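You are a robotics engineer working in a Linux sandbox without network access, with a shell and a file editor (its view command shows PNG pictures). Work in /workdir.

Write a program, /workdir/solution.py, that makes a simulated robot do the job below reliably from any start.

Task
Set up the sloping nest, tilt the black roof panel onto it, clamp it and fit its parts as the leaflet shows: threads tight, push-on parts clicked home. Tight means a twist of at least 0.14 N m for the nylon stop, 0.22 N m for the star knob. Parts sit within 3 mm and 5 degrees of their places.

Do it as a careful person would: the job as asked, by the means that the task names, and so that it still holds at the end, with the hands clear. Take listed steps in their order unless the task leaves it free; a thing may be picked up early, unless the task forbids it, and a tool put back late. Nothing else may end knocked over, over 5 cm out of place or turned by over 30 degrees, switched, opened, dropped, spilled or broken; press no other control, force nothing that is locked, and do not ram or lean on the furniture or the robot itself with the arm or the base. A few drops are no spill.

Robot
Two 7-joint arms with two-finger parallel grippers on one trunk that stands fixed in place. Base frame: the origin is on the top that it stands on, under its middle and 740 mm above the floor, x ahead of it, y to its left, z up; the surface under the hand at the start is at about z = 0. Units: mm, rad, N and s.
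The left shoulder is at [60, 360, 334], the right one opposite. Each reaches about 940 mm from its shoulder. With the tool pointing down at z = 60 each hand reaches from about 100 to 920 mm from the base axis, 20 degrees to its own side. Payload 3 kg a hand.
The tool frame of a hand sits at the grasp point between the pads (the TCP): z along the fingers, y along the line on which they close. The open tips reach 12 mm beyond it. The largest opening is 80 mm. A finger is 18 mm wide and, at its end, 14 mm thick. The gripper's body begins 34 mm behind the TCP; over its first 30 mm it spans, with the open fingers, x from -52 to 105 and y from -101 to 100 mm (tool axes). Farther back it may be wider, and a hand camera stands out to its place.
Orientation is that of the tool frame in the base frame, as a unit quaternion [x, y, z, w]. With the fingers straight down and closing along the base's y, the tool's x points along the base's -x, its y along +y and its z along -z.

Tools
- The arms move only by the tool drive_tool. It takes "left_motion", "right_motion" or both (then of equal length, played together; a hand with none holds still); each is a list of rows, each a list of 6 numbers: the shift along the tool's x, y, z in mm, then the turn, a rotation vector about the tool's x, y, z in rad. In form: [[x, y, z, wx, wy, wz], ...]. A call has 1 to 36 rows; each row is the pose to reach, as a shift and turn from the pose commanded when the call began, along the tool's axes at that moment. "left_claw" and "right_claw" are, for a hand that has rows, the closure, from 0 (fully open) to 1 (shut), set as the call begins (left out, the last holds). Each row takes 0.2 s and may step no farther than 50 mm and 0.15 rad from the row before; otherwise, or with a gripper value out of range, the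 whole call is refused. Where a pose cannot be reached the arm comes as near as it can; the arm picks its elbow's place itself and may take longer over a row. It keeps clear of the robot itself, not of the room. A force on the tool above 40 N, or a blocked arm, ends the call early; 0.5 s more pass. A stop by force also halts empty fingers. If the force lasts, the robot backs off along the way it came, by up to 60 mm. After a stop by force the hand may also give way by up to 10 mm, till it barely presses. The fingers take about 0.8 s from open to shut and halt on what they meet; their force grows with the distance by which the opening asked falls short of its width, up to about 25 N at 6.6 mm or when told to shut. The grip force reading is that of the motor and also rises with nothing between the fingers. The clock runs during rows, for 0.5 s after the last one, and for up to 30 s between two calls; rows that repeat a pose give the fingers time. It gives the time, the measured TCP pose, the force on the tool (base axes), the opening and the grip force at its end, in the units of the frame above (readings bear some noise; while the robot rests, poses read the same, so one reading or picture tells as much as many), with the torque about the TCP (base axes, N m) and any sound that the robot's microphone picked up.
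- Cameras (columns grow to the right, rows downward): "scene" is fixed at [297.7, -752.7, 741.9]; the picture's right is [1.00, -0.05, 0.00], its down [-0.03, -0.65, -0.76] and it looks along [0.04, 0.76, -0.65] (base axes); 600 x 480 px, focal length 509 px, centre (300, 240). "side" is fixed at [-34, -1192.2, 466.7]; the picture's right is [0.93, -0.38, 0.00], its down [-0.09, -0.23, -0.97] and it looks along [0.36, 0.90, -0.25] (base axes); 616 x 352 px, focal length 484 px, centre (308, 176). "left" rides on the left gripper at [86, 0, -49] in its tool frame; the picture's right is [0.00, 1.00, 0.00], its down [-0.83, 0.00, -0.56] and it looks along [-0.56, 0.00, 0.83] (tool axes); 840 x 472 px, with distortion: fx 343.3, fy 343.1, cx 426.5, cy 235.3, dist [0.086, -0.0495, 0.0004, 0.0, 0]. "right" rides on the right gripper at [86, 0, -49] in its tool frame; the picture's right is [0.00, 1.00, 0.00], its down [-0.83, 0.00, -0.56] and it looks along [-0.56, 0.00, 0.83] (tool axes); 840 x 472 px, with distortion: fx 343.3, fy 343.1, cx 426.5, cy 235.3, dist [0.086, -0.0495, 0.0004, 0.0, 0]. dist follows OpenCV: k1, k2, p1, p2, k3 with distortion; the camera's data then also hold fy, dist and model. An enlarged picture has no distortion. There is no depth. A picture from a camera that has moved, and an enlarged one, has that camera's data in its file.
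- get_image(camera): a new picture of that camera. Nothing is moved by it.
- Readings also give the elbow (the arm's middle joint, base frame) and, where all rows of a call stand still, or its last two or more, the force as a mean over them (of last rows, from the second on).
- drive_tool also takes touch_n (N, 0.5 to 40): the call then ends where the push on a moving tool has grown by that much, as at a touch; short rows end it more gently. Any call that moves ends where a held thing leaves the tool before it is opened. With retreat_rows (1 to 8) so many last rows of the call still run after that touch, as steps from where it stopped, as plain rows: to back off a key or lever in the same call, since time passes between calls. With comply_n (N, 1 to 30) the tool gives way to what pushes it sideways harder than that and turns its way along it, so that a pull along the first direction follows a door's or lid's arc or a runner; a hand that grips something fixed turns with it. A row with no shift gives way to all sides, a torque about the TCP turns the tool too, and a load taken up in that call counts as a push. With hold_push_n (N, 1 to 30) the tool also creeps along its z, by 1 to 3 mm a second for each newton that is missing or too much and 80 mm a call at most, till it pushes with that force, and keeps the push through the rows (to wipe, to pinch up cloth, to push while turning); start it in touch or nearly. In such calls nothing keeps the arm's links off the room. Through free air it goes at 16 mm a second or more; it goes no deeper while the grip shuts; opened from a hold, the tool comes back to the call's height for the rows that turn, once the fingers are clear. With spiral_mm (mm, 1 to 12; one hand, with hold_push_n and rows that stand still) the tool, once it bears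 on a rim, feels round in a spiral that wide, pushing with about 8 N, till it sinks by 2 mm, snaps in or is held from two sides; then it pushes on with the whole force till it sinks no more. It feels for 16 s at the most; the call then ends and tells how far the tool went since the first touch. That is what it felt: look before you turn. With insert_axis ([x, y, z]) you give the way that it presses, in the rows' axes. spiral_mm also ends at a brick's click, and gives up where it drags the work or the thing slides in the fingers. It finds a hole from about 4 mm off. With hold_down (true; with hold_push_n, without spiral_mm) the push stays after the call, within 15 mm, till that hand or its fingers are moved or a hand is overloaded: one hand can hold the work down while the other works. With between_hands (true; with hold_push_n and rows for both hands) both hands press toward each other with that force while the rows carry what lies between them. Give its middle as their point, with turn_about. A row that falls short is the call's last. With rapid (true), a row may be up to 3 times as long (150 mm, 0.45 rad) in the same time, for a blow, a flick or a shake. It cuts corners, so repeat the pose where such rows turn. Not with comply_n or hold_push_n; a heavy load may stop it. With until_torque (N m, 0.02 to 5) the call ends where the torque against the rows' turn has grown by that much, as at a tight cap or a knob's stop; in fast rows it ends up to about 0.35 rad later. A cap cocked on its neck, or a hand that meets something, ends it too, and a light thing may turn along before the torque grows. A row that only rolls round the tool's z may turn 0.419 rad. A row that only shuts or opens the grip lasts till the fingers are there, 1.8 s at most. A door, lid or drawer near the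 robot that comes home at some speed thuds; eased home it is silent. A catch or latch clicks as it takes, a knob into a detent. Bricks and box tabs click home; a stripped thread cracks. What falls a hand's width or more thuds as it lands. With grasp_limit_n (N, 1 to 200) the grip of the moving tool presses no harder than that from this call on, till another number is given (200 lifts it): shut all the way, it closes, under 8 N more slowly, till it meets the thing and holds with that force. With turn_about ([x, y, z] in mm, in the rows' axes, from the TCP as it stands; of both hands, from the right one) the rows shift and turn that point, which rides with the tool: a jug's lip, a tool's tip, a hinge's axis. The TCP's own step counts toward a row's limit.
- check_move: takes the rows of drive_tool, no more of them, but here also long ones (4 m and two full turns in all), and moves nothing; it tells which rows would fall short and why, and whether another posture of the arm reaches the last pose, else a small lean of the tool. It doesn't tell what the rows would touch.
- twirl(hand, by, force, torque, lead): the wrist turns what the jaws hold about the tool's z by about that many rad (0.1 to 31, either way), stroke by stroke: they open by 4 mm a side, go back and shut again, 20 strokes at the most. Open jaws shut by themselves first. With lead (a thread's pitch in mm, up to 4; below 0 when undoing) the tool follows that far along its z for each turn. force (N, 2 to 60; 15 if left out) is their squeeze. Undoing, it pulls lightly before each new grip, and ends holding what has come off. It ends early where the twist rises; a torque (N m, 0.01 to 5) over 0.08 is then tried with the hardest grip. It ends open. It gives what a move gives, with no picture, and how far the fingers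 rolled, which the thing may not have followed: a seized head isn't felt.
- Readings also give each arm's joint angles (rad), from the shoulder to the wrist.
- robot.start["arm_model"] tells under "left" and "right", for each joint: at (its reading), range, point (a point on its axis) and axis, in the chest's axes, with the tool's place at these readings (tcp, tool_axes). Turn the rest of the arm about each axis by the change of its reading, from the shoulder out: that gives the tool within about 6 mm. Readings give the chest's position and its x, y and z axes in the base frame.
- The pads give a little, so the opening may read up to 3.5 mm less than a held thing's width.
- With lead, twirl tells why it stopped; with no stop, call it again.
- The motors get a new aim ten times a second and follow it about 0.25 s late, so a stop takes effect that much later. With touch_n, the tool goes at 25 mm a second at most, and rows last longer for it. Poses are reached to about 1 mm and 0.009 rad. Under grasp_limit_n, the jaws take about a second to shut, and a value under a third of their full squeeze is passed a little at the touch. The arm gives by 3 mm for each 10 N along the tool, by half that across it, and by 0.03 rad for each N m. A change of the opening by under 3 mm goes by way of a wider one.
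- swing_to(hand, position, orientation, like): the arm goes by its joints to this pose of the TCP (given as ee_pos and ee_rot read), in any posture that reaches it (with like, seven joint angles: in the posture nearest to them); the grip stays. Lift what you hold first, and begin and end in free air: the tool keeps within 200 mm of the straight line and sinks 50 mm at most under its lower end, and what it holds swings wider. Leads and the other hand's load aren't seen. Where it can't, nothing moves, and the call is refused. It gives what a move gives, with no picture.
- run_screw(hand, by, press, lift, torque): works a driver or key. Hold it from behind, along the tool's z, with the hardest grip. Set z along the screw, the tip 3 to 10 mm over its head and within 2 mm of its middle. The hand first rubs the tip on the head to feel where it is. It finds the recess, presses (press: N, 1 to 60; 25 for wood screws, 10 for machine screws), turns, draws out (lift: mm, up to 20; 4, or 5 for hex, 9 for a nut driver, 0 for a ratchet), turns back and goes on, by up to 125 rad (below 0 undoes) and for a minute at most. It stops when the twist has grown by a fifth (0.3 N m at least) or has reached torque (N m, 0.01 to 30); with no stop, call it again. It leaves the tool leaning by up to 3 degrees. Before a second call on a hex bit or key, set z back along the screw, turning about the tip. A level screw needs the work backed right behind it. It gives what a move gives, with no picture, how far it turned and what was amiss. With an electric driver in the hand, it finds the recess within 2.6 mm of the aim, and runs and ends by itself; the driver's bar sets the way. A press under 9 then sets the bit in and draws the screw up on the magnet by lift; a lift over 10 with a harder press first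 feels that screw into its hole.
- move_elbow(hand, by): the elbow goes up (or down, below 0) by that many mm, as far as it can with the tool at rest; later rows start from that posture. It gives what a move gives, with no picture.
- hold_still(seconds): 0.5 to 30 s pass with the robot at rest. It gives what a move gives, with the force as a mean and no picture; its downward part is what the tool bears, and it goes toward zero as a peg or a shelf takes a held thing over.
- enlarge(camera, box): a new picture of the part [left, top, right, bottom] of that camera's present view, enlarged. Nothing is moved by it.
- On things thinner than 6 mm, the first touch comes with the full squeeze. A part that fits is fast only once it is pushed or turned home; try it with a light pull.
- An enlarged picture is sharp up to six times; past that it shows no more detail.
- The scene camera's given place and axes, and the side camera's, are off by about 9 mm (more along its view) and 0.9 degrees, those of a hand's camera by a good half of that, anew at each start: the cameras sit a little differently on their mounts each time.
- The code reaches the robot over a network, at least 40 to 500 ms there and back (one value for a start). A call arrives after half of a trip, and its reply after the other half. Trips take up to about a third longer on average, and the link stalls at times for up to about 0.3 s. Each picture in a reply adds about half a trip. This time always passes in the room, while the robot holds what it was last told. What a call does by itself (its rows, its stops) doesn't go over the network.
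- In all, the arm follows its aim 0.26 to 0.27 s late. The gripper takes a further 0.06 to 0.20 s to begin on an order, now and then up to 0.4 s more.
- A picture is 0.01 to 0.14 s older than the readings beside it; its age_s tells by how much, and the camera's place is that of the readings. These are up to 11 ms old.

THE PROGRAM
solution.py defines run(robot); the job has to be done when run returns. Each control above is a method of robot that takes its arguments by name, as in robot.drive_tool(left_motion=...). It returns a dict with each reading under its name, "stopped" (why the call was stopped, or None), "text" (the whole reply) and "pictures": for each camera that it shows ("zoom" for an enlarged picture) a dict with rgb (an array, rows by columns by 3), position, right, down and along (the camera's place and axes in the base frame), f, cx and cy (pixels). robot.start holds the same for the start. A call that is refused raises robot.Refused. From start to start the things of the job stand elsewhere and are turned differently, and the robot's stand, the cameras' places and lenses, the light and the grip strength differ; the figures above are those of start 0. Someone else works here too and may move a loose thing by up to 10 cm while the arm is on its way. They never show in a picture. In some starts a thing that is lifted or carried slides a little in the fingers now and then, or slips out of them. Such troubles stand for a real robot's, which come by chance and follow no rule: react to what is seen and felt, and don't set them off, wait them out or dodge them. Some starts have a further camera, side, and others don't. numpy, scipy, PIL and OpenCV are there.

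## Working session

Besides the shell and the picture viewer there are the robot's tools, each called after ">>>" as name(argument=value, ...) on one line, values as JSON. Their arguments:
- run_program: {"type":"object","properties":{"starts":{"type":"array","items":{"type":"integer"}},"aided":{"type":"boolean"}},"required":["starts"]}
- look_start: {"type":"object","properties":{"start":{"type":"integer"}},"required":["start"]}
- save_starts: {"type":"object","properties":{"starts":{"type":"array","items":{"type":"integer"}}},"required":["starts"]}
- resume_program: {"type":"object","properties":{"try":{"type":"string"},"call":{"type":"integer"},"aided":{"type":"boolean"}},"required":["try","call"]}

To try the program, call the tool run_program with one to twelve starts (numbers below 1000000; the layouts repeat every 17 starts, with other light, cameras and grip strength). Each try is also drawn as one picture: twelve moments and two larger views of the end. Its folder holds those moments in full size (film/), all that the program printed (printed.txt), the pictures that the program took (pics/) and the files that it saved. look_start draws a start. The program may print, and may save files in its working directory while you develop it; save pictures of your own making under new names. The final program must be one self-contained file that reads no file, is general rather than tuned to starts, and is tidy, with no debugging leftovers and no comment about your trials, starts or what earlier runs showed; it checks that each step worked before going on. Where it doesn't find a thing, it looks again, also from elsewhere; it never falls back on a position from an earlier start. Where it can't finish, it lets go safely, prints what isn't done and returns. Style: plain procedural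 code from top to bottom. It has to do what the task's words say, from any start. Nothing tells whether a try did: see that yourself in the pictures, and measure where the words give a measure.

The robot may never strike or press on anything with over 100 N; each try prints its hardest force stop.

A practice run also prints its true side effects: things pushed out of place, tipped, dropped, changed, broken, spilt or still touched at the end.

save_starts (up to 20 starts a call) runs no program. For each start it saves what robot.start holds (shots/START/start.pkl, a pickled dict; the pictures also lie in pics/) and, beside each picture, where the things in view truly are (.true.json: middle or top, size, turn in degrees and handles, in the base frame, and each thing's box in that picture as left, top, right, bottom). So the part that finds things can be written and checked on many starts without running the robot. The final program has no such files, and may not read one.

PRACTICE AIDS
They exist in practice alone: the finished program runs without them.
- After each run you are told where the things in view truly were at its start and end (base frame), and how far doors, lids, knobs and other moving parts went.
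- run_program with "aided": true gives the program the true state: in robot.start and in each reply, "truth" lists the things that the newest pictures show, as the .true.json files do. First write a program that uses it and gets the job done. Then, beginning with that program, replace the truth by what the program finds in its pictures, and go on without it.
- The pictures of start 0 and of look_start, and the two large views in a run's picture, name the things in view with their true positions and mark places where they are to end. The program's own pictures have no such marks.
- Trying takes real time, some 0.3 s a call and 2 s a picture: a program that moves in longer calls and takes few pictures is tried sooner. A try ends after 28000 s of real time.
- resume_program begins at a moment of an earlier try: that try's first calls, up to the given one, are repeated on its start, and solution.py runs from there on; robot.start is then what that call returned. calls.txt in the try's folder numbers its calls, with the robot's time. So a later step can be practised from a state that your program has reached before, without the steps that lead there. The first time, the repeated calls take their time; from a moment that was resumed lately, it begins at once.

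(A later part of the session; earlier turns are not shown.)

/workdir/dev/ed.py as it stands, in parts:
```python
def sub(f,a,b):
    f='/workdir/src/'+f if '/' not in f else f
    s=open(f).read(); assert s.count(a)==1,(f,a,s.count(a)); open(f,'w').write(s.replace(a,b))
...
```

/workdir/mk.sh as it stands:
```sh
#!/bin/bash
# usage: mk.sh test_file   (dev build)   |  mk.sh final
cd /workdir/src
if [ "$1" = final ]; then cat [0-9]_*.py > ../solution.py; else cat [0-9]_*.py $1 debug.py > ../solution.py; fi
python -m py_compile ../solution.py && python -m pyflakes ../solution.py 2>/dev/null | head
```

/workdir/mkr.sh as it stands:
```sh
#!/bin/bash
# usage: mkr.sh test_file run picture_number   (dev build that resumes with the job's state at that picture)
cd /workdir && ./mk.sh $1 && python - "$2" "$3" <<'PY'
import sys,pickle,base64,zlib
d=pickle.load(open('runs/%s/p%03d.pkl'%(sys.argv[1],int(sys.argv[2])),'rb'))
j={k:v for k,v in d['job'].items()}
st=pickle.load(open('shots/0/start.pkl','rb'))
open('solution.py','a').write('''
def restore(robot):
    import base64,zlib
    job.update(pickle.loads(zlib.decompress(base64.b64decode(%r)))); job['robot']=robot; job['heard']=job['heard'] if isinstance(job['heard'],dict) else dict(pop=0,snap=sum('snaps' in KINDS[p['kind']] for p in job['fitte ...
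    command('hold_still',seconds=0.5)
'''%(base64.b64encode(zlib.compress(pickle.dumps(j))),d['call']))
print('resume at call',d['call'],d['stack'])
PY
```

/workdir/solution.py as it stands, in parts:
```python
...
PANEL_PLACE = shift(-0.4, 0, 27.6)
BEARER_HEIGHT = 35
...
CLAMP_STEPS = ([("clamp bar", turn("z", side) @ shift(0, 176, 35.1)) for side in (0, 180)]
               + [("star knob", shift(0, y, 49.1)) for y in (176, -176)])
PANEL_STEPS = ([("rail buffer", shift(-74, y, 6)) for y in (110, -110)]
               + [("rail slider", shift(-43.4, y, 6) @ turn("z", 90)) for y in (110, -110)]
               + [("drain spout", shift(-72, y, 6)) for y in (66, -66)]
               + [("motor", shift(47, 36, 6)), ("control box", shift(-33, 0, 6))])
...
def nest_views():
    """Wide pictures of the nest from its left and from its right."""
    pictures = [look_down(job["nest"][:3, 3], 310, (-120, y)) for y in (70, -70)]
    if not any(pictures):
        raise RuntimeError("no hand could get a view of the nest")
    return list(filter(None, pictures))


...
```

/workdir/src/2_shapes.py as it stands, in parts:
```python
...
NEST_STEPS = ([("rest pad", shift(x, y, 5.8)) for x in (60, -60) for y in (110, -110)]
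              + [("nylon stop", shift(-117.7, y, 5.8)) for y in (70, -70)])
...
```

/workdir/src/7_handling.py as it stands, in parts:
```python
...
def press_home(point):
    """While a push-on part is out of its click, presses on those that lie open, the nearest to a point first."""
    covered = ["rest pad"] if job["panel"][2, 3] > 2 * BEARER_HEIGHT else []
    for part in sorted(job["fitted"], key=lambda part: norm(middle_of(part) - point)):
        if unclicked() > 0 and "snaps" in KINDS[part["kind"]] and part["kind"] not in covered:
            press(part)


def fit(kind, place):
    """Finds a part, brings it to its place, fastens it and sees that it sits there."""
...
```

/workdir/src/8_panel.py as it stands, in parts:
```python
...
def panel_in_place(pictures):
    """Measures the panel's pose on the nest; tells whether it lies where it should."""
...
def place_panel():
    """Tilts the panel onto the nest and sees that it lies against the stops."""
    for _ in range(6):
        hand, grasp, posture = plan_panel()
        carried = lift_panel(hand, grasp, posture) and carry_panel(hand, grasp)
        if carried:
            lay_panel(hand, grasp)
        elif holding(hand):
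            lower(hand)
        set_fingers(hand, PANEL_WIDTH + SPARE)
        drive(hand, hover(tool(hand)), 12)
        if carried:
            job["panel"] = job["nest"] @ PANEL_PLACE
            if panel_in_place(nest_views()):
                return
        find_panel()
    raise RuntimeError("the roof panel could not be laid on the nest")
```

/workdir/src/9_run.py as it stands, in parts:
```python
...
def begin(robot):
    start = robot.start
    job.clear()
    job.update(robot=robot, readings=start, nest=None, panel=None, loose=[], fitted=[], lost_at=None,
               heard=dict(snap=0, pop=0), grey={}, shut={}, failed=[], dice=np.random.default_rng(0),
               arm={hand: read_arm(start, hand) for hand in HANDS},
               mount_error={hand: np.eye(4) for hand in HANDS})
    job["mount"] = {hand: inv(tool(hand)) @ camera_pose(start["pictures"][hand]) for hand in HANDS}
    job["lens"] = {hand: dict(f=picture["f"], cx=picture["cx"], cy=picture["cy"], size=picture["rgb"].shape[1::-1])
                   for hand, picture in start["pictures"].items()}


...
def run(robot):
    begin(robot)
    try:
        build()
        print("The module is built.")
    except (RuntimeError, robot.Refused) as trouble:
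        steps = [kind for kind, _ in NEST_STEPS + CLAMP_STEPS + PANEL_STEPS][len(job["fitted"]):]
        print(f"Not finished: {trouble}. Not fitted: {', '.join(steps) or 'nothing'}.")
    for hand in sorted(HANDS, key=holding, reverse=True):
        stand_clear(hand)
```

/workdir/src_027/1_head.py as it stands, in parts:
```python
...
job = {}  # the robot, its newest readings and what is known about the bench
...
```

```bash
cd /workdir && grep -n "PIC\|left the tool" runs/027_start320/log.txt | tail -24 | cut -c1-140
```

```text
133:126 PIC 26 build/fit/pick
142:135 PIC 27 fit/fasten/in_hand/in_hand
152:144 PIC 28 build/fit
166:156 PIC 29 build/fit/pick
172:161 PIC 30 fit/set_down/in_hand/in_hand
181:168 340.2 set_down/travel/swing/swing_once l  [582.2 414.8 268.5] F [ 0.2 -0.8  0.8] M [-0.02 -0.01 -0.01] w 0.1 21.4 ['heard: thud', 's
186:173 PIC 31 fit/survey/look_down/look
190:177 PIC 32 fit/survey/look_down/look
194:180 PIC 33 fit/survey/look_down/look
197:183 PIC 34 fit/survey/look_down/look
200:186 PIC 35 fit/survey/look_down/look
206:192 PIC 36 fit/survey/look_down/look
209:195 PIC 37 fit/survey/look_down/look
216:201 PIC 38 fit/survey/look_down/look
219:204 PIC 39 fit/survey/look_down/look
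222:207 PIC 40 fit/survey/look_down/look
228:213 PIC 41 fit/survey/look_down/look
231:216 PIC 42 fit/survey/look_down/look
238:222 PIC 43 fit/survey/look_down/look
241:225 PIC 44 fit/survey/look_down/look
244:228 PIC 45 fit/survey/look_down/look
248:232 PIC 46 fit/survey/look_down/look
254:238 PIC 47 fit/survey/look_down/look
257:241 PIC 48 fit/survey/look_down/look
```

```bash
cd /workdir && cat > src/t_x.py <<'E'
TRACE=['plan_any','plan_direct','confirm','discover']
def run(robot):
    restore(robot)
    kind,place=NEST_STEPS[len(job['fitted'])]
    try: fit(kind, job['nest']@place); print('done', job['heard'])
    except RuntimeError as e: print(e)
E
./mkr.sh t_x.py 027_start320 48
```

```text
resume at call 241 fit/survey/look_down/look
```

>>> resume_program(try="027_start320", call=241)

```text
start 320: the program ran to its end; ended at 741 s after 157 calls; force stops 0; side effects: none; picture: runs/029_start320/film.png
truly, at the start (base frame, mm): black roof panel middle [345.0, 555.0, 46.0], turned 0.0 degrees; clamp bar middle [193.0, -63.0, 7.0], turned -71.0 degrees; rail slider middle [295.0, -167.0, 18.0], turned -63.0 degrees; clamp bar middle [76.0, -54.0, 7.0], turned -83.0 degrees; rail slider middle [348.0, -274.0, 18.0], turned -108.0 degrees; rest pad middle [140.0, 253.0, 11.0], turned -107.0 degrees; rest pad middle [220.0, 411.0, 11.0], turned -113.0 degrees; rest pad middle [211.0, 306.0, 11.0], turned -121.0 degrees; rest pad middle [222.0, 237.0, 11.0], turned -82.0 degrees; nylon stop middle [144.0, 179.0, 26.0], turned -80.0 degrees; nylon stop middle [189.0, 121.0, 26.0], turned -92.0 degrees; star knob middle [177.0, 29.0, 15.0], turned -88.0 degrees; rail buffer middle [318.0, -22.0, 17.0], turned -122.0 degrees;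 drain spout middle [263.0, -32.0, 17.0], turned -116.0 degrees; star knob middle [251.0, -91.0, 15.0], turned -124.0 degrees; rail buffer middle [343.0, -87.0, 17.0], turned -108.0 degrees
truly, at the end (base frame, mm): black roof panel middle [345.0, 555.0, 46.0], turned 0.0 degrees; clamp bar middle [193.0, -63.0, 7.0], turned -71.0 degrees; rail slider middle [295.0, -167.0, 18.0], turned -63.0 degrees; clamp bar middle [76.0, -54.0, 7.0], turned -83.0 degrees; rail slider middle [348.0, -274.0, 18.0], turned -108.0 degrees; rest pad middle [423.0, 90.0, 157.0], turned -75.0 degrees; rest pad middle [319.0, 90.0, 97.0], turned 67.0 degrees; rest pad middle [319.0, 310.0, 97.0], turned -87.0 degrees; rest pad middle [423.0, 310.0, 157.0], turned -75.0 degrees; nylon stop middle [144.0, 179.0, 26.0], turned -80.0 degrees; nylon stop middle [189.0, 121.0, 26.0], turned -92.0 degrees; star knob middle [177.0, 29.0, 15.0], turned -88.0 degrees; rail buffer middle [318.0, -22.0, 17.0], turned -122.0 degrees; drain spout middle [263.0, -32.0, 17.0], turned -116.0 degrees; star knob middle [251.0, -91.0, 15.0], turned -124.0 degrees; rail buffer middle [343.0, -87.0, 17.0], turned -108.0 degrees
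done {'snap': 4, 'pop': 0}
```

```bash
cd /workdir && python - <<'E'
exec(open('dev/ed.py').read())
sub('7_handling.py','if job["panel"][2, 3] > 2 * BEARER_HEIGHT else []','if job["laid"] else []')
sub('8_panel.py','''            if panel_in_place(nest_views()):
                return
''','''            job["laid"] = panel_in_place(nest_views())
            if job["laid"]:
                return
''')
sub('9_run.py','nest=None, panel=None, loose=[]','nest=None, panel=None, laid=False, loose=[]')
sub('9_run.py','''        steps = [kind for kind, _ in NEST_STEPS + CLAMP_STEPS + PANEL_STEPS][len(job["fitted"]):]
        print(f"Not finished: {trouble}. Not fitted: {', '.join(steps) or 'nothing'}.")
''','''        steps = NEST_STEPS + [("roof panel", PANEL_PLACE)] + CLAMP_STEPS + PANEL_STEPS
        remaining = [kind for kind, _ in steps[len(job["fitted"]) + job["laid"]:]]
        print(f"Not finished: {trouble}. Not fitted: {', '.join(remaining) or 'nothing'}.")
''')
E
./mk.sh final; rm -rf src_030; cp -r src src_030; cp solution.py src_030/solution_final.py; grep -n "print\|open(\|pickle" solution.py; df -h /workdir | tail -1
```

```text
159:NEST_RISE = shift(0, 0, 112.4) @ turn("y", -30)  # from the nest's footprint to its plate
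168:# From the nest's footprint: the bench, the wall and uprights behind it, the leaflet on its stand and the nest's foot.
375:    footprint = job["nest"] @ inv(NEST_RISE)
376:    slabs = [(BENCH, footprint), (WALL, footprint), (LEAFLET, footprint), (NEST["solids"][0], job["nest"])]
378:              *[moved(footprint, body["point"]) for body in (NEST_FOOT, LEAFLET, UPRIGHTS)]]
1880:        print("The module is built.")
1884:        print(f"Not finished: {trouble}. Not fitted: {', '.join(remaining) or 'nothing'}.")
/dev/vda        252G  7.6G   74G  10% /
```

>>> run_program(starts=[340,341,342,343,344,345,346,347,348,349,350,351])

```text
start 340: the program ran to its end; ended at 1657 s after 608 calls; force stops 0; side effects: none; picture: runs/030_start340/film.png
truly, at the start (base frame, mm): black roof panel middle [395.0, 405.0, 46.0], turned 0.0 degrees; clamp bar middle [194.0, -102.0, 7.0], turned -106.0 degrees; rail slider middle [413.0, -352.0, 18.0], turned -126.0 degrees; clamp bar middle [252.0, -316.0, 7.0], turned -80.0 degrees; rail slider middle [306.0, -306.0, 18.0], turned -101.0 degrees; rest pad middle [161.0, 163.0, 11.0], turned -95.0 degrees; rest pad middle [295.0, 133.0, 11.0], turned -78.0 degrees; rest pad middle [216.0, 150.0, 11.0], turned -64.0 degrees; rest pad middle [211.0, 50.0, 11.0], turned -63.0 degrees; nylon stop middle [205.0, -38.0, 26.0], turned -115.0 degrees; nylon stop middle [272.0, -118.0, 26.0], turned -94.0 degrees; star knob middle [319.0, -200.0, 15.0], turned -109.0 degrees; rail buffer middle [508.0, -207.0, 17.0], turned -67.0 degrees; drain spout middle [444.0, -216.0, 17.0], turned -80.0 degrees; star knob middle [206.0, -175.0, 15.0], turned -117.0 degrees; rail buffer middle [312.0, -256.0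, 17.0], turned -61.0 degrees
truly, at the end (base frame, mm): black roof panel middle [410.0, 51.0, 145.0], turned -90.0 degrees; clamp bar middle [408.0, 226.0, 148.0], turned 90.0 degrees; rail slider middle [365.0, 161.0, 135.0], turned -90.0 degrees; clamp bar middle [408.0, -125.0, 148.0], turned -90.0 degrees; rail slider middle [365.0, -59.0, 135.0], turned 90.0 degrees; rest pad middle [369.0, 160.0, 97.0], turned -113.0 degrees; rest pad middle [369.0, -60.0, 97.0], turned -143.0 degrees; rest pad middle [473.0, 160.0, 157.0], turned 2.0 degrees; rest pad middle [473.0, -60.0, 157.0], turned -5.0 degrees; nylon stop middle [312.0, 120.0, 81.0], turned -107.0 degrees; nylon stop middle [312.0, -20.0, 81.0], turned -129.0 degrees; star knob middle [398.0, -126.0, 167.0], turned -110.0 degrees; rail buffer middle [340.0, 161.0, 119.0], turned -61.0 degrees; drain spout middle [342.0, -15.0, 120.0], turned 49.0 degrees; star knob middle [398.0, 226.0, 167.0], turned -168.0 degrees; rail buffer middle [340.0, -59.0, 119.0], turned -168.0 degrees
The module is built.

start 341: the program ran to its end; ended at 1957 s after 753 calls; force stops 0; side effects: none; picture: runs/030_start341/film.png
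truly, at the start (base frame, mm): black roof panel middle [345.0, 555.0, 46.0], turned 0.0 degrees; clamp bar middle [203.0, -20.0, 7.0], turned -121.0 degrees; rail slider middle [296.0, -157.0, 18.0], turned -80.0 degrees; clamp bar middle [138.0, -40.0, 7.0], turned -99.0 degrees; rail slider middle [351.0, -264.0, 18.0], turned -94.0 degrees; rest pad middle [211.0, 398.0, 11.0], turned -74.0 degrees; rest pad middle [220.0, 305.0, 11.0], turned -91.0 degrees; rest pad middle [220.0, 224.0, 11.0], turned -84.0 degrees; rest pad middle [154.0, 152.0, 11.0], turned -89.0 degrees; nylon stop middle [217.0, 86.0, 26.0], turned -113.0 degrees; nylon stop middle [118.0, 103.0, 26.0], turned -104.0 degrees; star knob middle [269.0, -56.0, 15.0], turned -74.0 degrees; rail buffer middle [318.0, -24.0, 17.0], turned -95.0 degrees; drain spout middle [456.0, -17.0, 17.0], turned -93.0 degrees; star knob middle [231.0, -134.0, 15.0], turned -80.0 degrees; rail buffer middle [320.0, -119.0, 17.0], turned -65.0 degrees
truly, at the end (base frame, mm): black roof panel middle [360.0, 201.0, 145.0], turned -90.0 degrees; clamp bar middle [358.0, 376.0, 148.0], turned 89.0 degrees; rail slider middle [315.0, 312.0, 135.0], turned -90.0 degrees; clamp bar middle [358.0, 25.0, 148.0], turned -90.0 degrees; rail slider middle [315.0, 91.0, 135.0], turned -90.0 degrees; rest pad middle [319.0, 90.0, 97.0], turned 175.0 degrees; rest pad middle [319.0, 310.0, 97.0], turned -66.0 degrees; rest pad middle [423.0, 90.0, 157.0], turned -59.0 degrees; rest pad middle [423.0, 310.0, 157.0], turned -99.0 degrees; nylon stop middle [262.0, 130.0, 81.0], turned -64.0 degrees; nylon stop middle [262.0, 270.0, 81.0], turned -118.0 degrees; star knob middle [348.0, 376.0, 167.0], turned -106.0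 degrees; rail buffer middle [290.0, 91.0, 119.0], turned 78.0 degrees; drain spout middle [292.0, 135.0, 120.0], turned 72.0 degrees; star knob middle [348.0, 24.0, 167.0], turned -124.0 degrees; rail buffer middle [290.0, 311.0, 119.0], turned 159.0 degrees
Not finished: a rail slider was not seen in its place at the last look. Not fitted: nothing.

start 342: the program ran to its end; ended at 2055 s after 696 calls; force stops 0; side effects: none; picture: runs/030_start342/film.png
truly, at the start (base frame, mm): black roof panel middle [395.0, 405.0, 46.0], turned 0.0 degrees; clamp bar middle [187.0, -177.0, 7.0], turned -100.0 degrees; rail slider middle [376.0, -323.0, 18.0], turned -103.0 degrees; clamp bar middle [191.0, -254.0, 7.0], turned -82.0 degrees; rail slider middle [298.0, -379.0, 18.0], turned -101.0 degrees; rest pad middle [295.0, 88.0, 11.0], turned -78.0 degrees; rest pad middle [267.0, 242.0, 11.0], turned -66.0 degrees; rest pad middle [210.0, 144.0, 11.0], turned -81.0 degrees; rest pad middle [259.0, 37.0, 11.0], turned -71.0 degrees; nylon stop middle [254.0, -36.0, 26.0], turned -57.0 degrees; nylon stop middle [197.0, -43.0, 26.0], turned -80.0 degrees; star knob middle [220.0, -98.0, 15.0], turned -68.0 degrees; rail buffer middle [302.0, -144.0, 17.0], turned -92.0 degrees; drain spout middle [477.0, -174.0, 17.0], turned -64.0 degrees; star knob middle [301.0, -248.0, 15.0], turned -69.0 degrees; rail buffer middle [389.0, -278.0, 17.0], turned -125.0 degrees
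truly, at the end (base frame, mm): black roof panel middle [410.0, 51.0, 145.0], turned -90.0 degrees; clamp bar middle [408.0, -124.0, 148.0], turned -90.0 degrees; rail slider middle [366.0, 162.0, 135.0], turned 90.0 degrees; clamp bar middle [408.0, 225.0, 148.0], turned 89.0 degrees; rail slider middle [365.0, -59.0, 135.0], turned 90.0 degrees; rest pad middle [473.0, -60.0, 157.0], turned -75.0 degrees; rest pad middle [473.0, 160.0, 157.0], turned -90.0 degrees; rest pad middle [369.0, -60.0, 97.0], turned -161.0 degrees; rest pad middle [369.0, 160.0, 97.0], turned -60.0 degrees; nylon stop middle [312.0, 120.0, 81.0], turned -25.0 degrees; nylon stop middle [312.0, -20.0, 81.0], turned 78.0 degrees; star knob middle [398.0, 226.0, 167.0], turned -108.0 degrees; rail buffer middle [340.0, -59.0, 119.0], turned -11.0 degrees; drain spout middle [342.0, 117.0, 120.0], turned -53.0 degrees; star knob middle [398.0, -126.0, 167.0], turned -109.0 degrees; rail buffer middle [340.0, 161.0, 119.0], turned 114.0 degrees
The module is built.

start 343: the program ran to its end; ended at 1544 s after 589 calls; force stops 0; side effects: none; picture: runs/030_start343/film.png
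truly, at the start (base frame, mm): black roof panel middle [395.0, 505.0, 46.0], turned 0.0 degrees; clamp bar middle [295.0, -50.0, 7.0], turned -106.0 degrees; rail slider middle [412.0, -251.0, 18.0], turned -99.0 degrees; clamp bar middle [236.0, -78.0, 7.0], turned -84.0 degrees; rail slider middle [237.0, -172.0, 18.0], turned -77.0 degrees; rest pad middle [174.0, 294.0, 11.0], turned -124.0 degrees; rest pad middle [269.0, 257.0, 11.0], turned -123.0 degrees; rest pad middle [301.0, 198.0, 11.0], turned -60.0 degrees; rest pad middle [298.0, 137.0, 11.0], turned -89.0 degrees; nylon stop middle [184.0, 170.0, 26.0], turned -114.0 degrees; nylon stop middle [196.0, 35.0, 26.0], turned -124.0 degrees; star knob middle [309.0, -121.0, 15.0], turned -101.0 degrees; rail buffer middle [383.0, -90.0, 17.0], turned -63.0 degrees; drain spout middle [528.0, -85.0, 17.0], turned -126.0 degrees; star knob middle [298.0, -183.0, 15.0], turned -106.0 degrees; rail buffer middle [403.0, -180.0, 17.0], turned -57.0 degrees
truly, at the end (base frame, mm): black roof panel middle [410.0, 151.0, 145.0], turned -90.0 degrees; clamp bar middle [408.0, -25.0, 148.0], turned -90.0 degrees; rail slider middle [365.0, 261.0, 135.0], turned -90.0 degrees; clamp bar middle [408.0, 326.0, 148.0], turned 90.0 degrees; rail slider middle [365.0, 40.0, 135.0], turned -90.0 degrees; rest pad middle [369.0, 260.0, 97.0], turned -148.0 degrees; rest pad middle [473.0, 260.0, 157.0], turned -122.0 degrees; rest pad middle [369.0, 40.0, 97.0], turned -76.0 degrees; rest pad middle [473.0, 40.0, 157.0], turned -150.0 degrees; nylon stop middle [312.0, 220.0, 81.0], turned -122.0 degrees; nylon stop middle [312.0, 80.0, 81.0], turned -40.0 degrees; star knob middle [398.0, 326.0, 167.0], turned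 -110.0 degrees; rail buffer middle [340.0, 41.0, 119.0], turned 136.0 degrees; drain spout middle [342.0, 85.0, 120.0], turned 37.0 degrees; star knob middle [398.0, -26.0, 167.0], turned -126.0 degrees; rail buffer middle [340.0, 261.0, 119.0], turned 29.0 degrees
Not finished: a rail slider was not seen in its place at the last look. Not fitted: nothing.

start 344: the program ran to its end; ended at 1695 s after 669 calls; force stops 0; side effects: none; picture: runs/030_start344/film.png
truly, at the start (base frame, mm): black roof panel middle [345.0, 455.0, 46.0], turned 0.0 degrees; clamp bar middle [172.0, -146.0, 7.0], turned -120.0 degrees; rail slider middle [370.0, -251.0, 18.0], turned -92.0 degrees; clamp bar middle [213.0, -265.0, 7.0], turned -71.0 degrees; rail slider middle [375.0, -310.0, 18.0], turned -75.0 degrees; rest pad middle [97.0, 185.0, 11.0], turned -75.0 degrees; rest pad middle [164.0, 184.0, 11.0], turned -63.0 degrees; rest pad middle [239.0, 164.0, 11.0], turned -71.0 degrees; rest pad middle [248.0, 77.0, 11.0], turned -122.0 degrees; nylon stop middle [176.0, -8.0, 26.0], turned -98.0 degrees; nylon stop middle [154.0, -70.0, 26.0], turned -52.0 degrees; star knob middle [225.0, -65.0, 15.0], turned -64.0 degrees; rail buffer middle [307.0, -122.0, 17.0], turned -66.0 degrees; drain spout middle [436.0, -205.0, 17.0], turned -126.0 degrees; star knob middle [275.0, -193.0, 15.0], turned -122.0 degrees; rail buffer middle [434.0, -147.0, 17.0], turned -75.0 degrees
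truly, at the end (base frame, mm): black roof panel middle [360.0, 100.0, 145.0], turned -90.0 degrees; clamp bar middle [358.0, 274.0, 148.0], turned 90.0 degrees; rail slider middle [315.0, 211.0, 135.0], turned 90.0 degrees; clamp bar middle [358.0, -75.0, 148.0], turned -89.0 degrees; rail slider middle [315.0, -9.0, 135.0], turned 90.0 degrees; rest pad middle [423.0, -10.0, 157.0], turned -109.0 degrees; rest pad middle [423.0, 210.0, 157.0], turned 19.0 degrees; rest pad middle [319.0, 210.0, 97.0], turned -75.0 degrees; rest pad middle [319.0, -10.0, 97.0], turned -160.0 degrees; nylon stop middle [262.0, 170.0, 81.0], turned -78.0 degrees; nylon stop middle [262.0, 30.0, 81.0], turned -36.0 degrees; star knob middle [348.0, 276.0, 167.0], turned 125.0 degrees; rail buffer middle [290.0, -10.0, 119.0], turned -74.0 degrees; drain spout middle [292.0, 166.0, 120.0], turned -31.0 degrees; star knob middle [348.0, -76.0, 167.0], turned -170.0 degrees; rail buffer middle [290.0, 210.0, 119.0], turned -71.0 degrees
The module is built.

start 345: the program ran to its end; ended at 1596 s after 599 calls; force stops 0; side effects: none; picture: runs/030_start345/film.png
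truly, at the start (base frame, mm): black roof panel middle [395.0, 405.0, 46.0], turned 0.0 degrees; clamp bar middle [297.0, -108.0, 7.0], turned -114.0 degrees; rail slider middle [345.0, -355.0, 18.0], turned -104.0 degrees; clamp bar middle [228.0, -324.0, 7.0], turned -84.0 degrees; rail slider middle [425.0, -375.0, 18.0], turned -111.0 degrees; rest pad middle [272.0, 195.0, 11.0], turned -80.0 degrees; rest pad middle [184.0, 49.0, 11.0], turned -116.0 degrees; rest pad middle [267.0, 145.0, 11.0], turned -71.0 degrees; rest pad middle [288.0, 61.0, 11.0], turned -110.0 degrees; nylon stop middle [270.0, -29.0, 26.0], turned -117.0 degrees; nylon stop middle [225.0, -127.0, 26.0], turned -115.0 degrees; star knob middle [295.0, -191.0, 15.0], turned -104.0 degrees; rail buffer middle [364.0, -183.0, 17.0], turned -109.0 degrees; drain spout middle [452.0, -208.0, 17.0], turned -70.0 degrees; star knob middle [328.0, -296.0, 15.0], turned -100.0 degrees; rail buffer middle [373.0, -300.0, 17.0], turned -80.0 degrees
truly, at the end (base frame, mm): black roof panel middle [410.0, 51.0, 145.0], turned -90.0 degrees; clamp bar middle [408.0, -125.0, 148.0], turned -89.0 degrees; rail slider middle [365.0, -59.0, 135.0], turned 90.0 degrees; clamp bar middle [408.0, 226.0, 148.0], turned 90.0 degrees; rail slider middle [365.0, 162.0, 135.0], turned -90.0 degrees; rest pad middle [473.0, -60.0, 157.0], turned -3.0 degrees; rest pad middle [473.0, 160.0, 157.0], turned -126.0 degrees; rest pad middle [369.0, 160.0, 97.0], turned -58.0 degrees; rest pad middle [369.0, -60.0, 97.0], turned 12.0 degrees; nylon stop middle [312.0, 120.0, 81.0], turned -80.0 degrees; nylon stop middle [312.0, -20.0, 81.0], turned -172.0 degrees; star knob middle [398.0, -126.0, 167.0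], turned -168.0 degrees; rail buffer middle [340.0, -59.0, 119.0], turned 64.0 degrees; drain spout middle [342.0, -15.0, 120.0], turned 55.0 degrees; star knob middle [398.0, 226.0, 167.0], turned -8.0 degrees; rail buffer middle [340.0, 161.0, 119.0], turned 135.0 degrees
The module is built.

start 346: the program ran to its end; ended at 1669 s after 590 calls; force stops 0; side effects: none; picture: runs/030_start346/film.png
truly, at the start (base frame, mm): black roof panel middle [395.0, 505.0, 46.0], turned 0.0 degrees; clamp bar middle [203.0, -51.0, 7.0], turned -92.0 degrees; rail slider middle [251.0, -193.0, 18.0], turned -77.0 degrees; clamp bar middle [248.0, -110.0, 7.0], turned -95.0 degrees; rail slider middle [337.0, -320.0, 18.0], turned -100.0 degrees; rest pad middle [285.0, 325.0, 11.0], turned -120.0 degrees; rest pad middle [223.0, 274.0, 11.0], turned -80.0 degrees; rest pad middle [197.0, 208.0, 11.0], turned -113.0 degrees; rest pad middle [226.0, 121.0, 11.0], turned -123.0 degrees; nylon stop middle [376.0, -66.0, 26.0], turned -93.0 degrees; nylon stop middle [293.0, 75.0, 26.0], turned -92.0 degrees; star knob middle [290.0, -28.0, 15.0], turned -108.0 degrees; rail buffer middle [405.0, -104.0, 17.0], turned -105.0 degrees; drain spout middle [400.0, -151.0, 17.0], turned -121.0 degrees; star knob middle [334.0, -178.0, 15.0], turned -70.0 degrees; rail buffer middle [329.0, -128.0, 17.0], turned -60.0 degrees
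truly, at the end (base frame, mm): black roof panel middle [410.0, 149.0, 145.0], turned -90.0 degrees; clamp bar middle [408.0, 324.0, 148.0], turned 90.0 degrees; rail slider middle [365.0, 38.0, 135.0], turned -90.0 degrees; clamp bar middle [408.0, -25.0, 148.0], turned -90.0 degrees; rail slider middle [366.0, 259.0, 135.0], turned 90.0 degrees; rest pad middle [369.0, 40.0, 97.0], turned -126.0 degrees; rest pad middle [369.0, 260.0, 97.0], turned -74.0 degrees; rest pad middle [473.0, 260.0, 157.0], turned -133.0 degrees; rest pad middle [473.0, 40.0, 157.0], turned -64.0 degrees; nylon stop middle [312.0, 80.0, 81.0], turned 36.0 degrees; nylon stop middle [312.0, 220.0, 81.0], turned -65.0 degrees; star knob middle [398.0, -26.0, 167.0], turned -108.0 degrees; rail buffer middle [340.0, 39.0, 119.0], turned -110.0 degrees; drain spout middle [342.0, 83.0, 120.0], turned -52.0 degrees; star knob middle [398.0, 326.0, 167.0], turned -108.0 degrees; rail buffer middle [340.0, 259.0, 119.0], turned -51.0 degrees
The module is built.

start 347: the program ran to its end; ended at 2030 s after 763 calls; force stops 0; side effects: none; picture: runs/030_start347/film.png
truly, at the start (base frame, mm): black roof panel middle [345.0, 555.0, 46.0], turned 0.0 degrees; clamp bar middle [223.0, -51.0, 7.0], turned -94.0 degrees; rail slider middle [332.0, -187.0, 18.0], turned -96.0 degrees; clamp bar middle [110.0, -98.0, 7.0], turned -94.0 degrees; rail slider middle [450.0, -292.0, 18.0], turned -70.0 degrees; rest pad middle [202.0, 413.0, 11.0], turned -83.0 degrees; rest pad middle [174.0, 298.0, 11.0], turned -122.0 degrees; rest pad middle [238.0, 339.0, 11.0], turned -113.0 degrees; rest pad middle [238.0, 182.0, 11.0], turned -57.0 degrees; nylon stop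 middle [158.0, 96.0, 26.0], turned -61.0 degrees; nylon stop middle [183.0, 29.0, 26.0], turned -57.0 degrees; star knob middle [275.0, -36.0, 15.0], turned -90.0 degrees; rail buffer middle [360.0, -73.0, 17.0], turned -81.0 degrees; drain spout middle [308.0, -87.0, 17.0], turned -57.0 degrees; star knob middle [189.0, -147.0, 15.0], turned -119.0 degrees; rail buffer middle [435.0, -68.0, 17.0], turned -85.0 degrees
truly, at the end (base frame, mm): black roof panel middle [360.0, 201.0, 145.0], turned -90.0 degrees; clamp bar middle [358.0, 24.0, 148.0], turned -90.0 degrees; rail slider middle [316.0, 91.0, 135.0], turned 90.0 degrees; clamp bar middle [358.0, 376.0, 148.0], turned 90.0 degrees; rail slider middle [315.0, 311.0, 135.0], turned 90.0 degrees; rest pad middle [319.0, 90.0, 97.0], turned 7.0 degrees; rest pad middle [423.0, 90.0, 157.0], turned 148.0 degrees; rest pad middle [423.0, 310.0, 157.0], turned -58.0 degrees; nylon stop middle [262.0, 270.0, 81.0], turned -13.0 degrees; nylon stop middle [262.0, 130.0, 81.0], turned 53.0 degrees; star knob middle [348.0, 24.0, 167.0], turned -56.0 degrees; rail buffer middle [290.0, 91.0, 119.0], turned -32.0 degrees; drain spout middle [292.0, 267.0, 120.0], turned -71.0 degrees; star knob middle [348.0, 376.0, 167.0], turned -173.0 degrees; rail buffer middle [290.0, 311.0, 119.0], turned -68.0 degrees; drain spout middle [292.0, 135.0, 120.0], turned 86.0 degrees
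The module is built.

start 348: the program ran to its end; ended at 1747 s after 594 calls; force stops 0; side effects: none; picture: runs/030_start348/film.png
truly, at the start (base frame, mm): black roof panel middle [395.0, 505.0, 46.0], turned 0.0 degrees; clamp bar middle [270.0, -103.0, 7.0], turned -115.0 degrees; rail slider middle [351.0, -227.0, 18.0], turned -99.0 degrees; clamp bar middle [220.0, -236.0, 7.0], turned -107.0 degrees; rail slider middle [437.0, -320.0, 18.0], turned -108.0 degrees; rest pad middle [156.0, 244.0, 11.0], turned -124.0 degrees; rest pad middle [289.0, 346.0, 11.0], turned -72.0 degrees; rest pad middle [303.0, 115.0, 11.0], turned -80.0 degrees; rest pad middle [192.0, 182.0, 11.0], turned -85.0 degrees; nylon stop middle [199.0, 129.0, 26.0], turned -82.0 degrees; nylon stop middle [282.0, -30.0, 26.0], turned -78.0 degrees; star knob middle [204.0, -31.0, 15.0], turned -81.0 degrees; rail buffer middle [396.0, -112.0, 17.0], turned -127.0 degrees; drain spout middle [455.0, -103.0, 17.0], turned -108.0 degrees; star knob middle [281.0, -208.0, 15.0], turned -101.0 degrees; rail buffer middle [497.0, -106.0, 17.0], turned -110.0 degrees
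truly, at the end (base frame, mm): black roof panel middle [410.0, 151.0, 145.0], turned -90.0 degrees; clamp bar middle [408.0, 326.0, 148.0], turned 89.0 degrees; rail slider middle [365.0, 40.0, 135.0], turned 90.0 degrees; clamp bar middle [408.0, -24.0, 148.0], turned -88.0 degrees; rail slider middle [365.0, 261.0, 135.0], turned -90.0 degrees; rest pad middle [473.0, 40.0, 157.0], turned -89.0 degrees; rest pad middle [369.0, 260.0, 97.0], turned -24.0 degrees; rest pad middle [369.0, 40.0, 97.0], turned -87.0 degrees; rest pad middle [473.0, 260.0, 157.0], turned -72.0 degrees; nylon stop middle [312.0, 220.0, 81.0], turned -20.0 degrees; nylon stop middle [312.0, 80.0, 81.0], turned 34.0 degrees; star knob middle [398.0, 326.0, 167.0], turned -108.0 degrees; rail buffer middle [340.0, 261.0, 119.0], turned -120.0 degrees; drain spout middle [342.0, 85.0, 120.0], turned 13.0 degrees; star knob middle [398.0, -26.0, 167.0], turned -107.0 degrees; rail buffer middle [340.0, 41.0, 119.0], turned 78.0 degrees
The module is built.

start 349: the program ran to its end; ended at 1692 s after 647 calls; force stops 1, the hardest at 40 N; side effects: none; picture: runs/030_start349/film.png
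truly, at the start (base frame, mm): black roof panel middle [345.0, 455.0, 46.0], turned 0.0 degrees; clamp bar middle [139.0, -114.0, 7.0], turned -90.0 degrees; rail slider middle [414.0, -329.0, 18.0], turned -75.0 degrees; clamp bar middle [189.0, -177.0, 7.0], turned -104.0 degrees; rail slider middle [444.0, -392.0, 18.0], turned -79.0 degrees; rest pad middle [246.0, 161.0, 11.0], turned -80.0 degrees; rest pad middle [204.0, 221.0, 11.0], turned -102.0 degrees; rest pad middle [162.0, 117.0, 11.0], turned -110.0 degrees; rest pad middle [209.0, 23.0, 11.0], turned -55.0 degrees; nylon stop middle [248.0, 114.0, 26.0], turned -85.0 degrees; nylon stop middle [131.0, 56.0, 26.0], turned -98.0 degrees; star knob middle [238.0, -108.0, 15.0], turned -98.0 degrees; rail buffer middle [360.0, -156.0, 17.0], turned -120.0 degrees; drain spout middle [407.0, -119.0, 17.0], turned -82.0 degrees; star knob middle [262.0, -164.0, 15.0], turned -86.0 degrees; rail buffer middle [361.0, -258.0, 17.0], turned -73.0 degrees
truly, at the end (base frame, mm): black roof panel middle [360.0, 101.0, 145.0], turned -90.0 degrees; clamp bar middle [358.0, 275.0, 148.0], turned 89.0 degrees; rail slider middle [316.0, -9.0, 135.0], turned 90.0 degrees; clamp bar middle [358.0, -76.0, 148.0], turned -90.0 degrees; rail slider middle [315.0, 212.0, 135.0], turned 90.0 degrees; rest pad middle [319.0, -10.0, 97.0], turned 60.0 degrees; rest pad middle [423.0, 210.0, 157.0], turned -28.0 degrees; rest pad middle [423.0, -10.0, 157.0], turned -80.0 degrees; rest pad middle [319.0, 210.0, 97.0], turned -28.0 degrees; nylon stop middle [262.0, 30.0, 81.0], turned -50.0 degrees; nylon stop middle [262.0, 170.0, 81.0], turned -37.0 degrees; star knob middle [348.0, -76.0, 167.0], turned -169.0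 degrees; rail buffer middle [290.0, -9.0, 119.0], turned 75.0 degrees; drain spout middle [292.0, 35.0, 120.0], turned 19.0 degrees; star knob middle [348.0, 276.0, 167.0], turned -58.0 degrees; rail buffer middle [290.0, 211.0, 119.0], turned 177.0 degrees
The module is built.

start 350: the program ran to its end; ended at 1729 s after 595 calls; force stops 0; side effects: none; picture: runs/030_start350/film.png
truly, at the start (base frame, mm): black roof panel middle [345.0, 455.0, 46.0], turned 0.0 degrees; clamp bar middle [197.0, -188.0, 7.0], turned -89.0 degrees; rail slider middle [393.0, -289.0, 18.0], turned -59.0 degrees; clamp bar middle [192.0, -279.0, 7.0], turned -86.0 degrees; rail slider middle [310.0, -359.0, 18.0], turned -83.0 degrees; rest pad middle [138.0, 176.0, 11.0], turned -70.0 degrees; rest pad middle [197.0, 262.0, 11.0], turned -105.0 degrees; rest pad middle [218.0, 155.0, 11.0], turned -114.0 degrees; rest pad middle [192.0, 76.0, 11.0], turned -60.0 degrees; nylon stop middle [164.0, -20.0, 26.0], turned -63.0 degrees; nylon stop middle [100.0, 39.0, 26.0], turned -98.0 degrees; star knob middle [284.0, -162.0, 15.0], turned -62.0 degrees; rail buffer middle [345.0, -127.0, 17.0], turned -90.0 degrees; drain spout middle [422.0, -175.0, 17.0], turned -73.0 degrees; star knob middle [189.0, -111.0, 15.0], turned -77.0 degrees; rail buffer middle [358.0, -183.0, 17.0], turned -60.0 degrees
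truly, at the end (base frame, mm): black roof panel middle [360.0, 100.0, 145.0], turned -90.0 degrees; clamp bar middle [358.0, 276.0, 148.0], turned 90.0 degrees; rail slider middle [315.0, 210.0, 135.0], turned -90.0 degrees; clamp bar middle [358.0, -75.0, 148.0], turned -90.0 degrees; rail slider middle [316.0, -10.0, 135.0], turned -90.0 degrees; rest pad middle [423.0, 210.0, 157.0], turned -54.0 degrees; rest pad middle [319.0, 210.0, 97.0], turned -73.0 degrees; rest pad middle [319.0, -10.0, 97.0], turned 158.0 degrees; rest pad middle [423.0, -10.0, 157.0], turned 8.0 degrees; nylon stop middle [262.0, 170.0, 81.0], turned -64.0 degrees; nylon stop middle [262.0, 30.0, 81.0], turned -90.0 degrees; star knob middle [348.0, -76.0, 167.0], turned -171.0 degrees; rail buffer middle [290.0, -10.0, 119.0], turned 110.0 degrees; drain spout middle [292.0, 166.0, 120.0], turned 68.0 degrees; star knob middle [348.0, 276.0, 167.0], turned -107.0 degrees; rail buffer middle [290.0, 210.0, 119.0], turned -90.0 degrees
The module is built.

start 351: the program ran to its end; ended at 1633 s after 613 calls; force stops 0; side effects: none; picture: runs/030_start351/film.png
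truly, at the start (base frame, mm): black roof panel middle [395.0, 405.0, 46.0], turned 0.0 degrees; clamp bar middle [211.0, -212.0, 7.0], turned -71.0 degrees; rail slider middle [427.0, -308.0, 18.0], turned -92.0 degrees; clamp bar middle [251.0, -325.0, 7.0], turned -112.0 degrees; rail slider middle [377.0, -372.0, 18.0], turned -79.0 degrees; rest pad middle [213.0, 193.0, 11.0], turned -93.0 degrees; rest pad middle [301.0, 138.0, 11.0], turned -87.0 degrees; rest pad middle [284.0, 71.0, 11.0], turned -128.0 degrees; rest pad middle [293.0, -45.0, 11.0], turned -61.0 degrees; nylon stop middle [346.0, -168.0, 26.0], turned -89.0 degrees; star knob middle [289.0, -217.0, 15.0], turned -85.0 degrees; rail buffer middle [290.0, -167.0, 17.0], turned -110.0 degrees; drain spout middle [337.0, -210.0, 17.0], turned -104.0 degrees; star knob middle [308.0, -322.0, 15.0], turned -104.0 degrees; rail buffer middle [381.0, -224.0, 17.0], turned -92.0 degrees; drain spout middle [476.0, -286.0, 17.0], turned -72.0 degrees
truly, at the end (base frame, mm): black roof panel middle [410.0, 51.0, 145.0], turned -90.0 degrees; clamp bar middle [408.0, 224.0, 148.0], turned 90.0 degrees; rail slider middle [365.0, 161.0, 135.0], turned -90.0 degrees; clamp bar middle [408.0, -126.0, 148.0], turned -90.0 degrees; rail slider middle [366.0, -59.0, 135.0], turned 91.0 degrees; rest pad middle [369.0, -60.0, 97.0], turned -155.0 degrees; rest pad middle [473.0, -60.0, 157.0], turned -52.0 degrees; rest pad middle [369.0, 160.0, 97.0], turned -22.0 degrees; nylon stop middle [312.0, -20.0, 81.0], turned -94.0 degrees; nylon stop middle [312.0, 120.0, 81.0], turned -77.0 degrees; star knob middle [398.0, -126.0, 167.0], turned -170.0 degrees; rail buffer middle [340.0, 160.0, 119.0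], turned -71.0 degrees; drain spout middle [342.0, -16.0, 120.0], turned 33.0 degrees; star knob middle [398.0, 226.0, 167.0], turned 11.0 degrees; rail buffer middle [340.0, -60.0, 119.0], turned -108.0 degrees; drain spout middle [342.0, 116.0, 120.0], turned 11.0 degrees
The module is built.
```

```bash
cd /workdir && ls runs/030_start341 runs/030_start341/pics | tail -20; cat runs/030_start341/pics/$(ls runs/030_start341/pics | grep json | tail -1); tail -12 runs/030_start341/calls.txt
```

```text
744_zoom.json
744_zoom.png
753_zoom.json
753_zoom.png
759_zoom.json
759_zoom.png
770_zoom.json
770_zoom.png
777_zoom.json
777_zoom.png
782_zoom.json
782_zoom.png
793_zoom.json
793_zoom.png
800_zoom.json
800_zoom.png
804_zoom.json
804_zoom.png
810_zoom.json
810_zoom.png
{"position": [259.9, 131.1, 422.6], "right": [-0.0718, 0.9786, 0.1929], "down": [0.933, -0.0025, 0.3599], "along": [0.3526, 0.2058, -0.9129], "f": 404.7, "cx": 429.4, "cy": 276.2, "age_s": 0.029}742 1935.4 s swing_to
743 1936.6 s drive_tool
744 1936.8 s enlarge
745 1939.5 s swing_to
746 1942.1 s swing_to
747 1944.6 s swing_to
748 1947.0 s swing_to
749 1947.8 s drive_tool
750 1948.0 s enlarge
751 1953.2 s swing_to
752 1955.6 s swing_to
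753 1956.5 s swing_to
```

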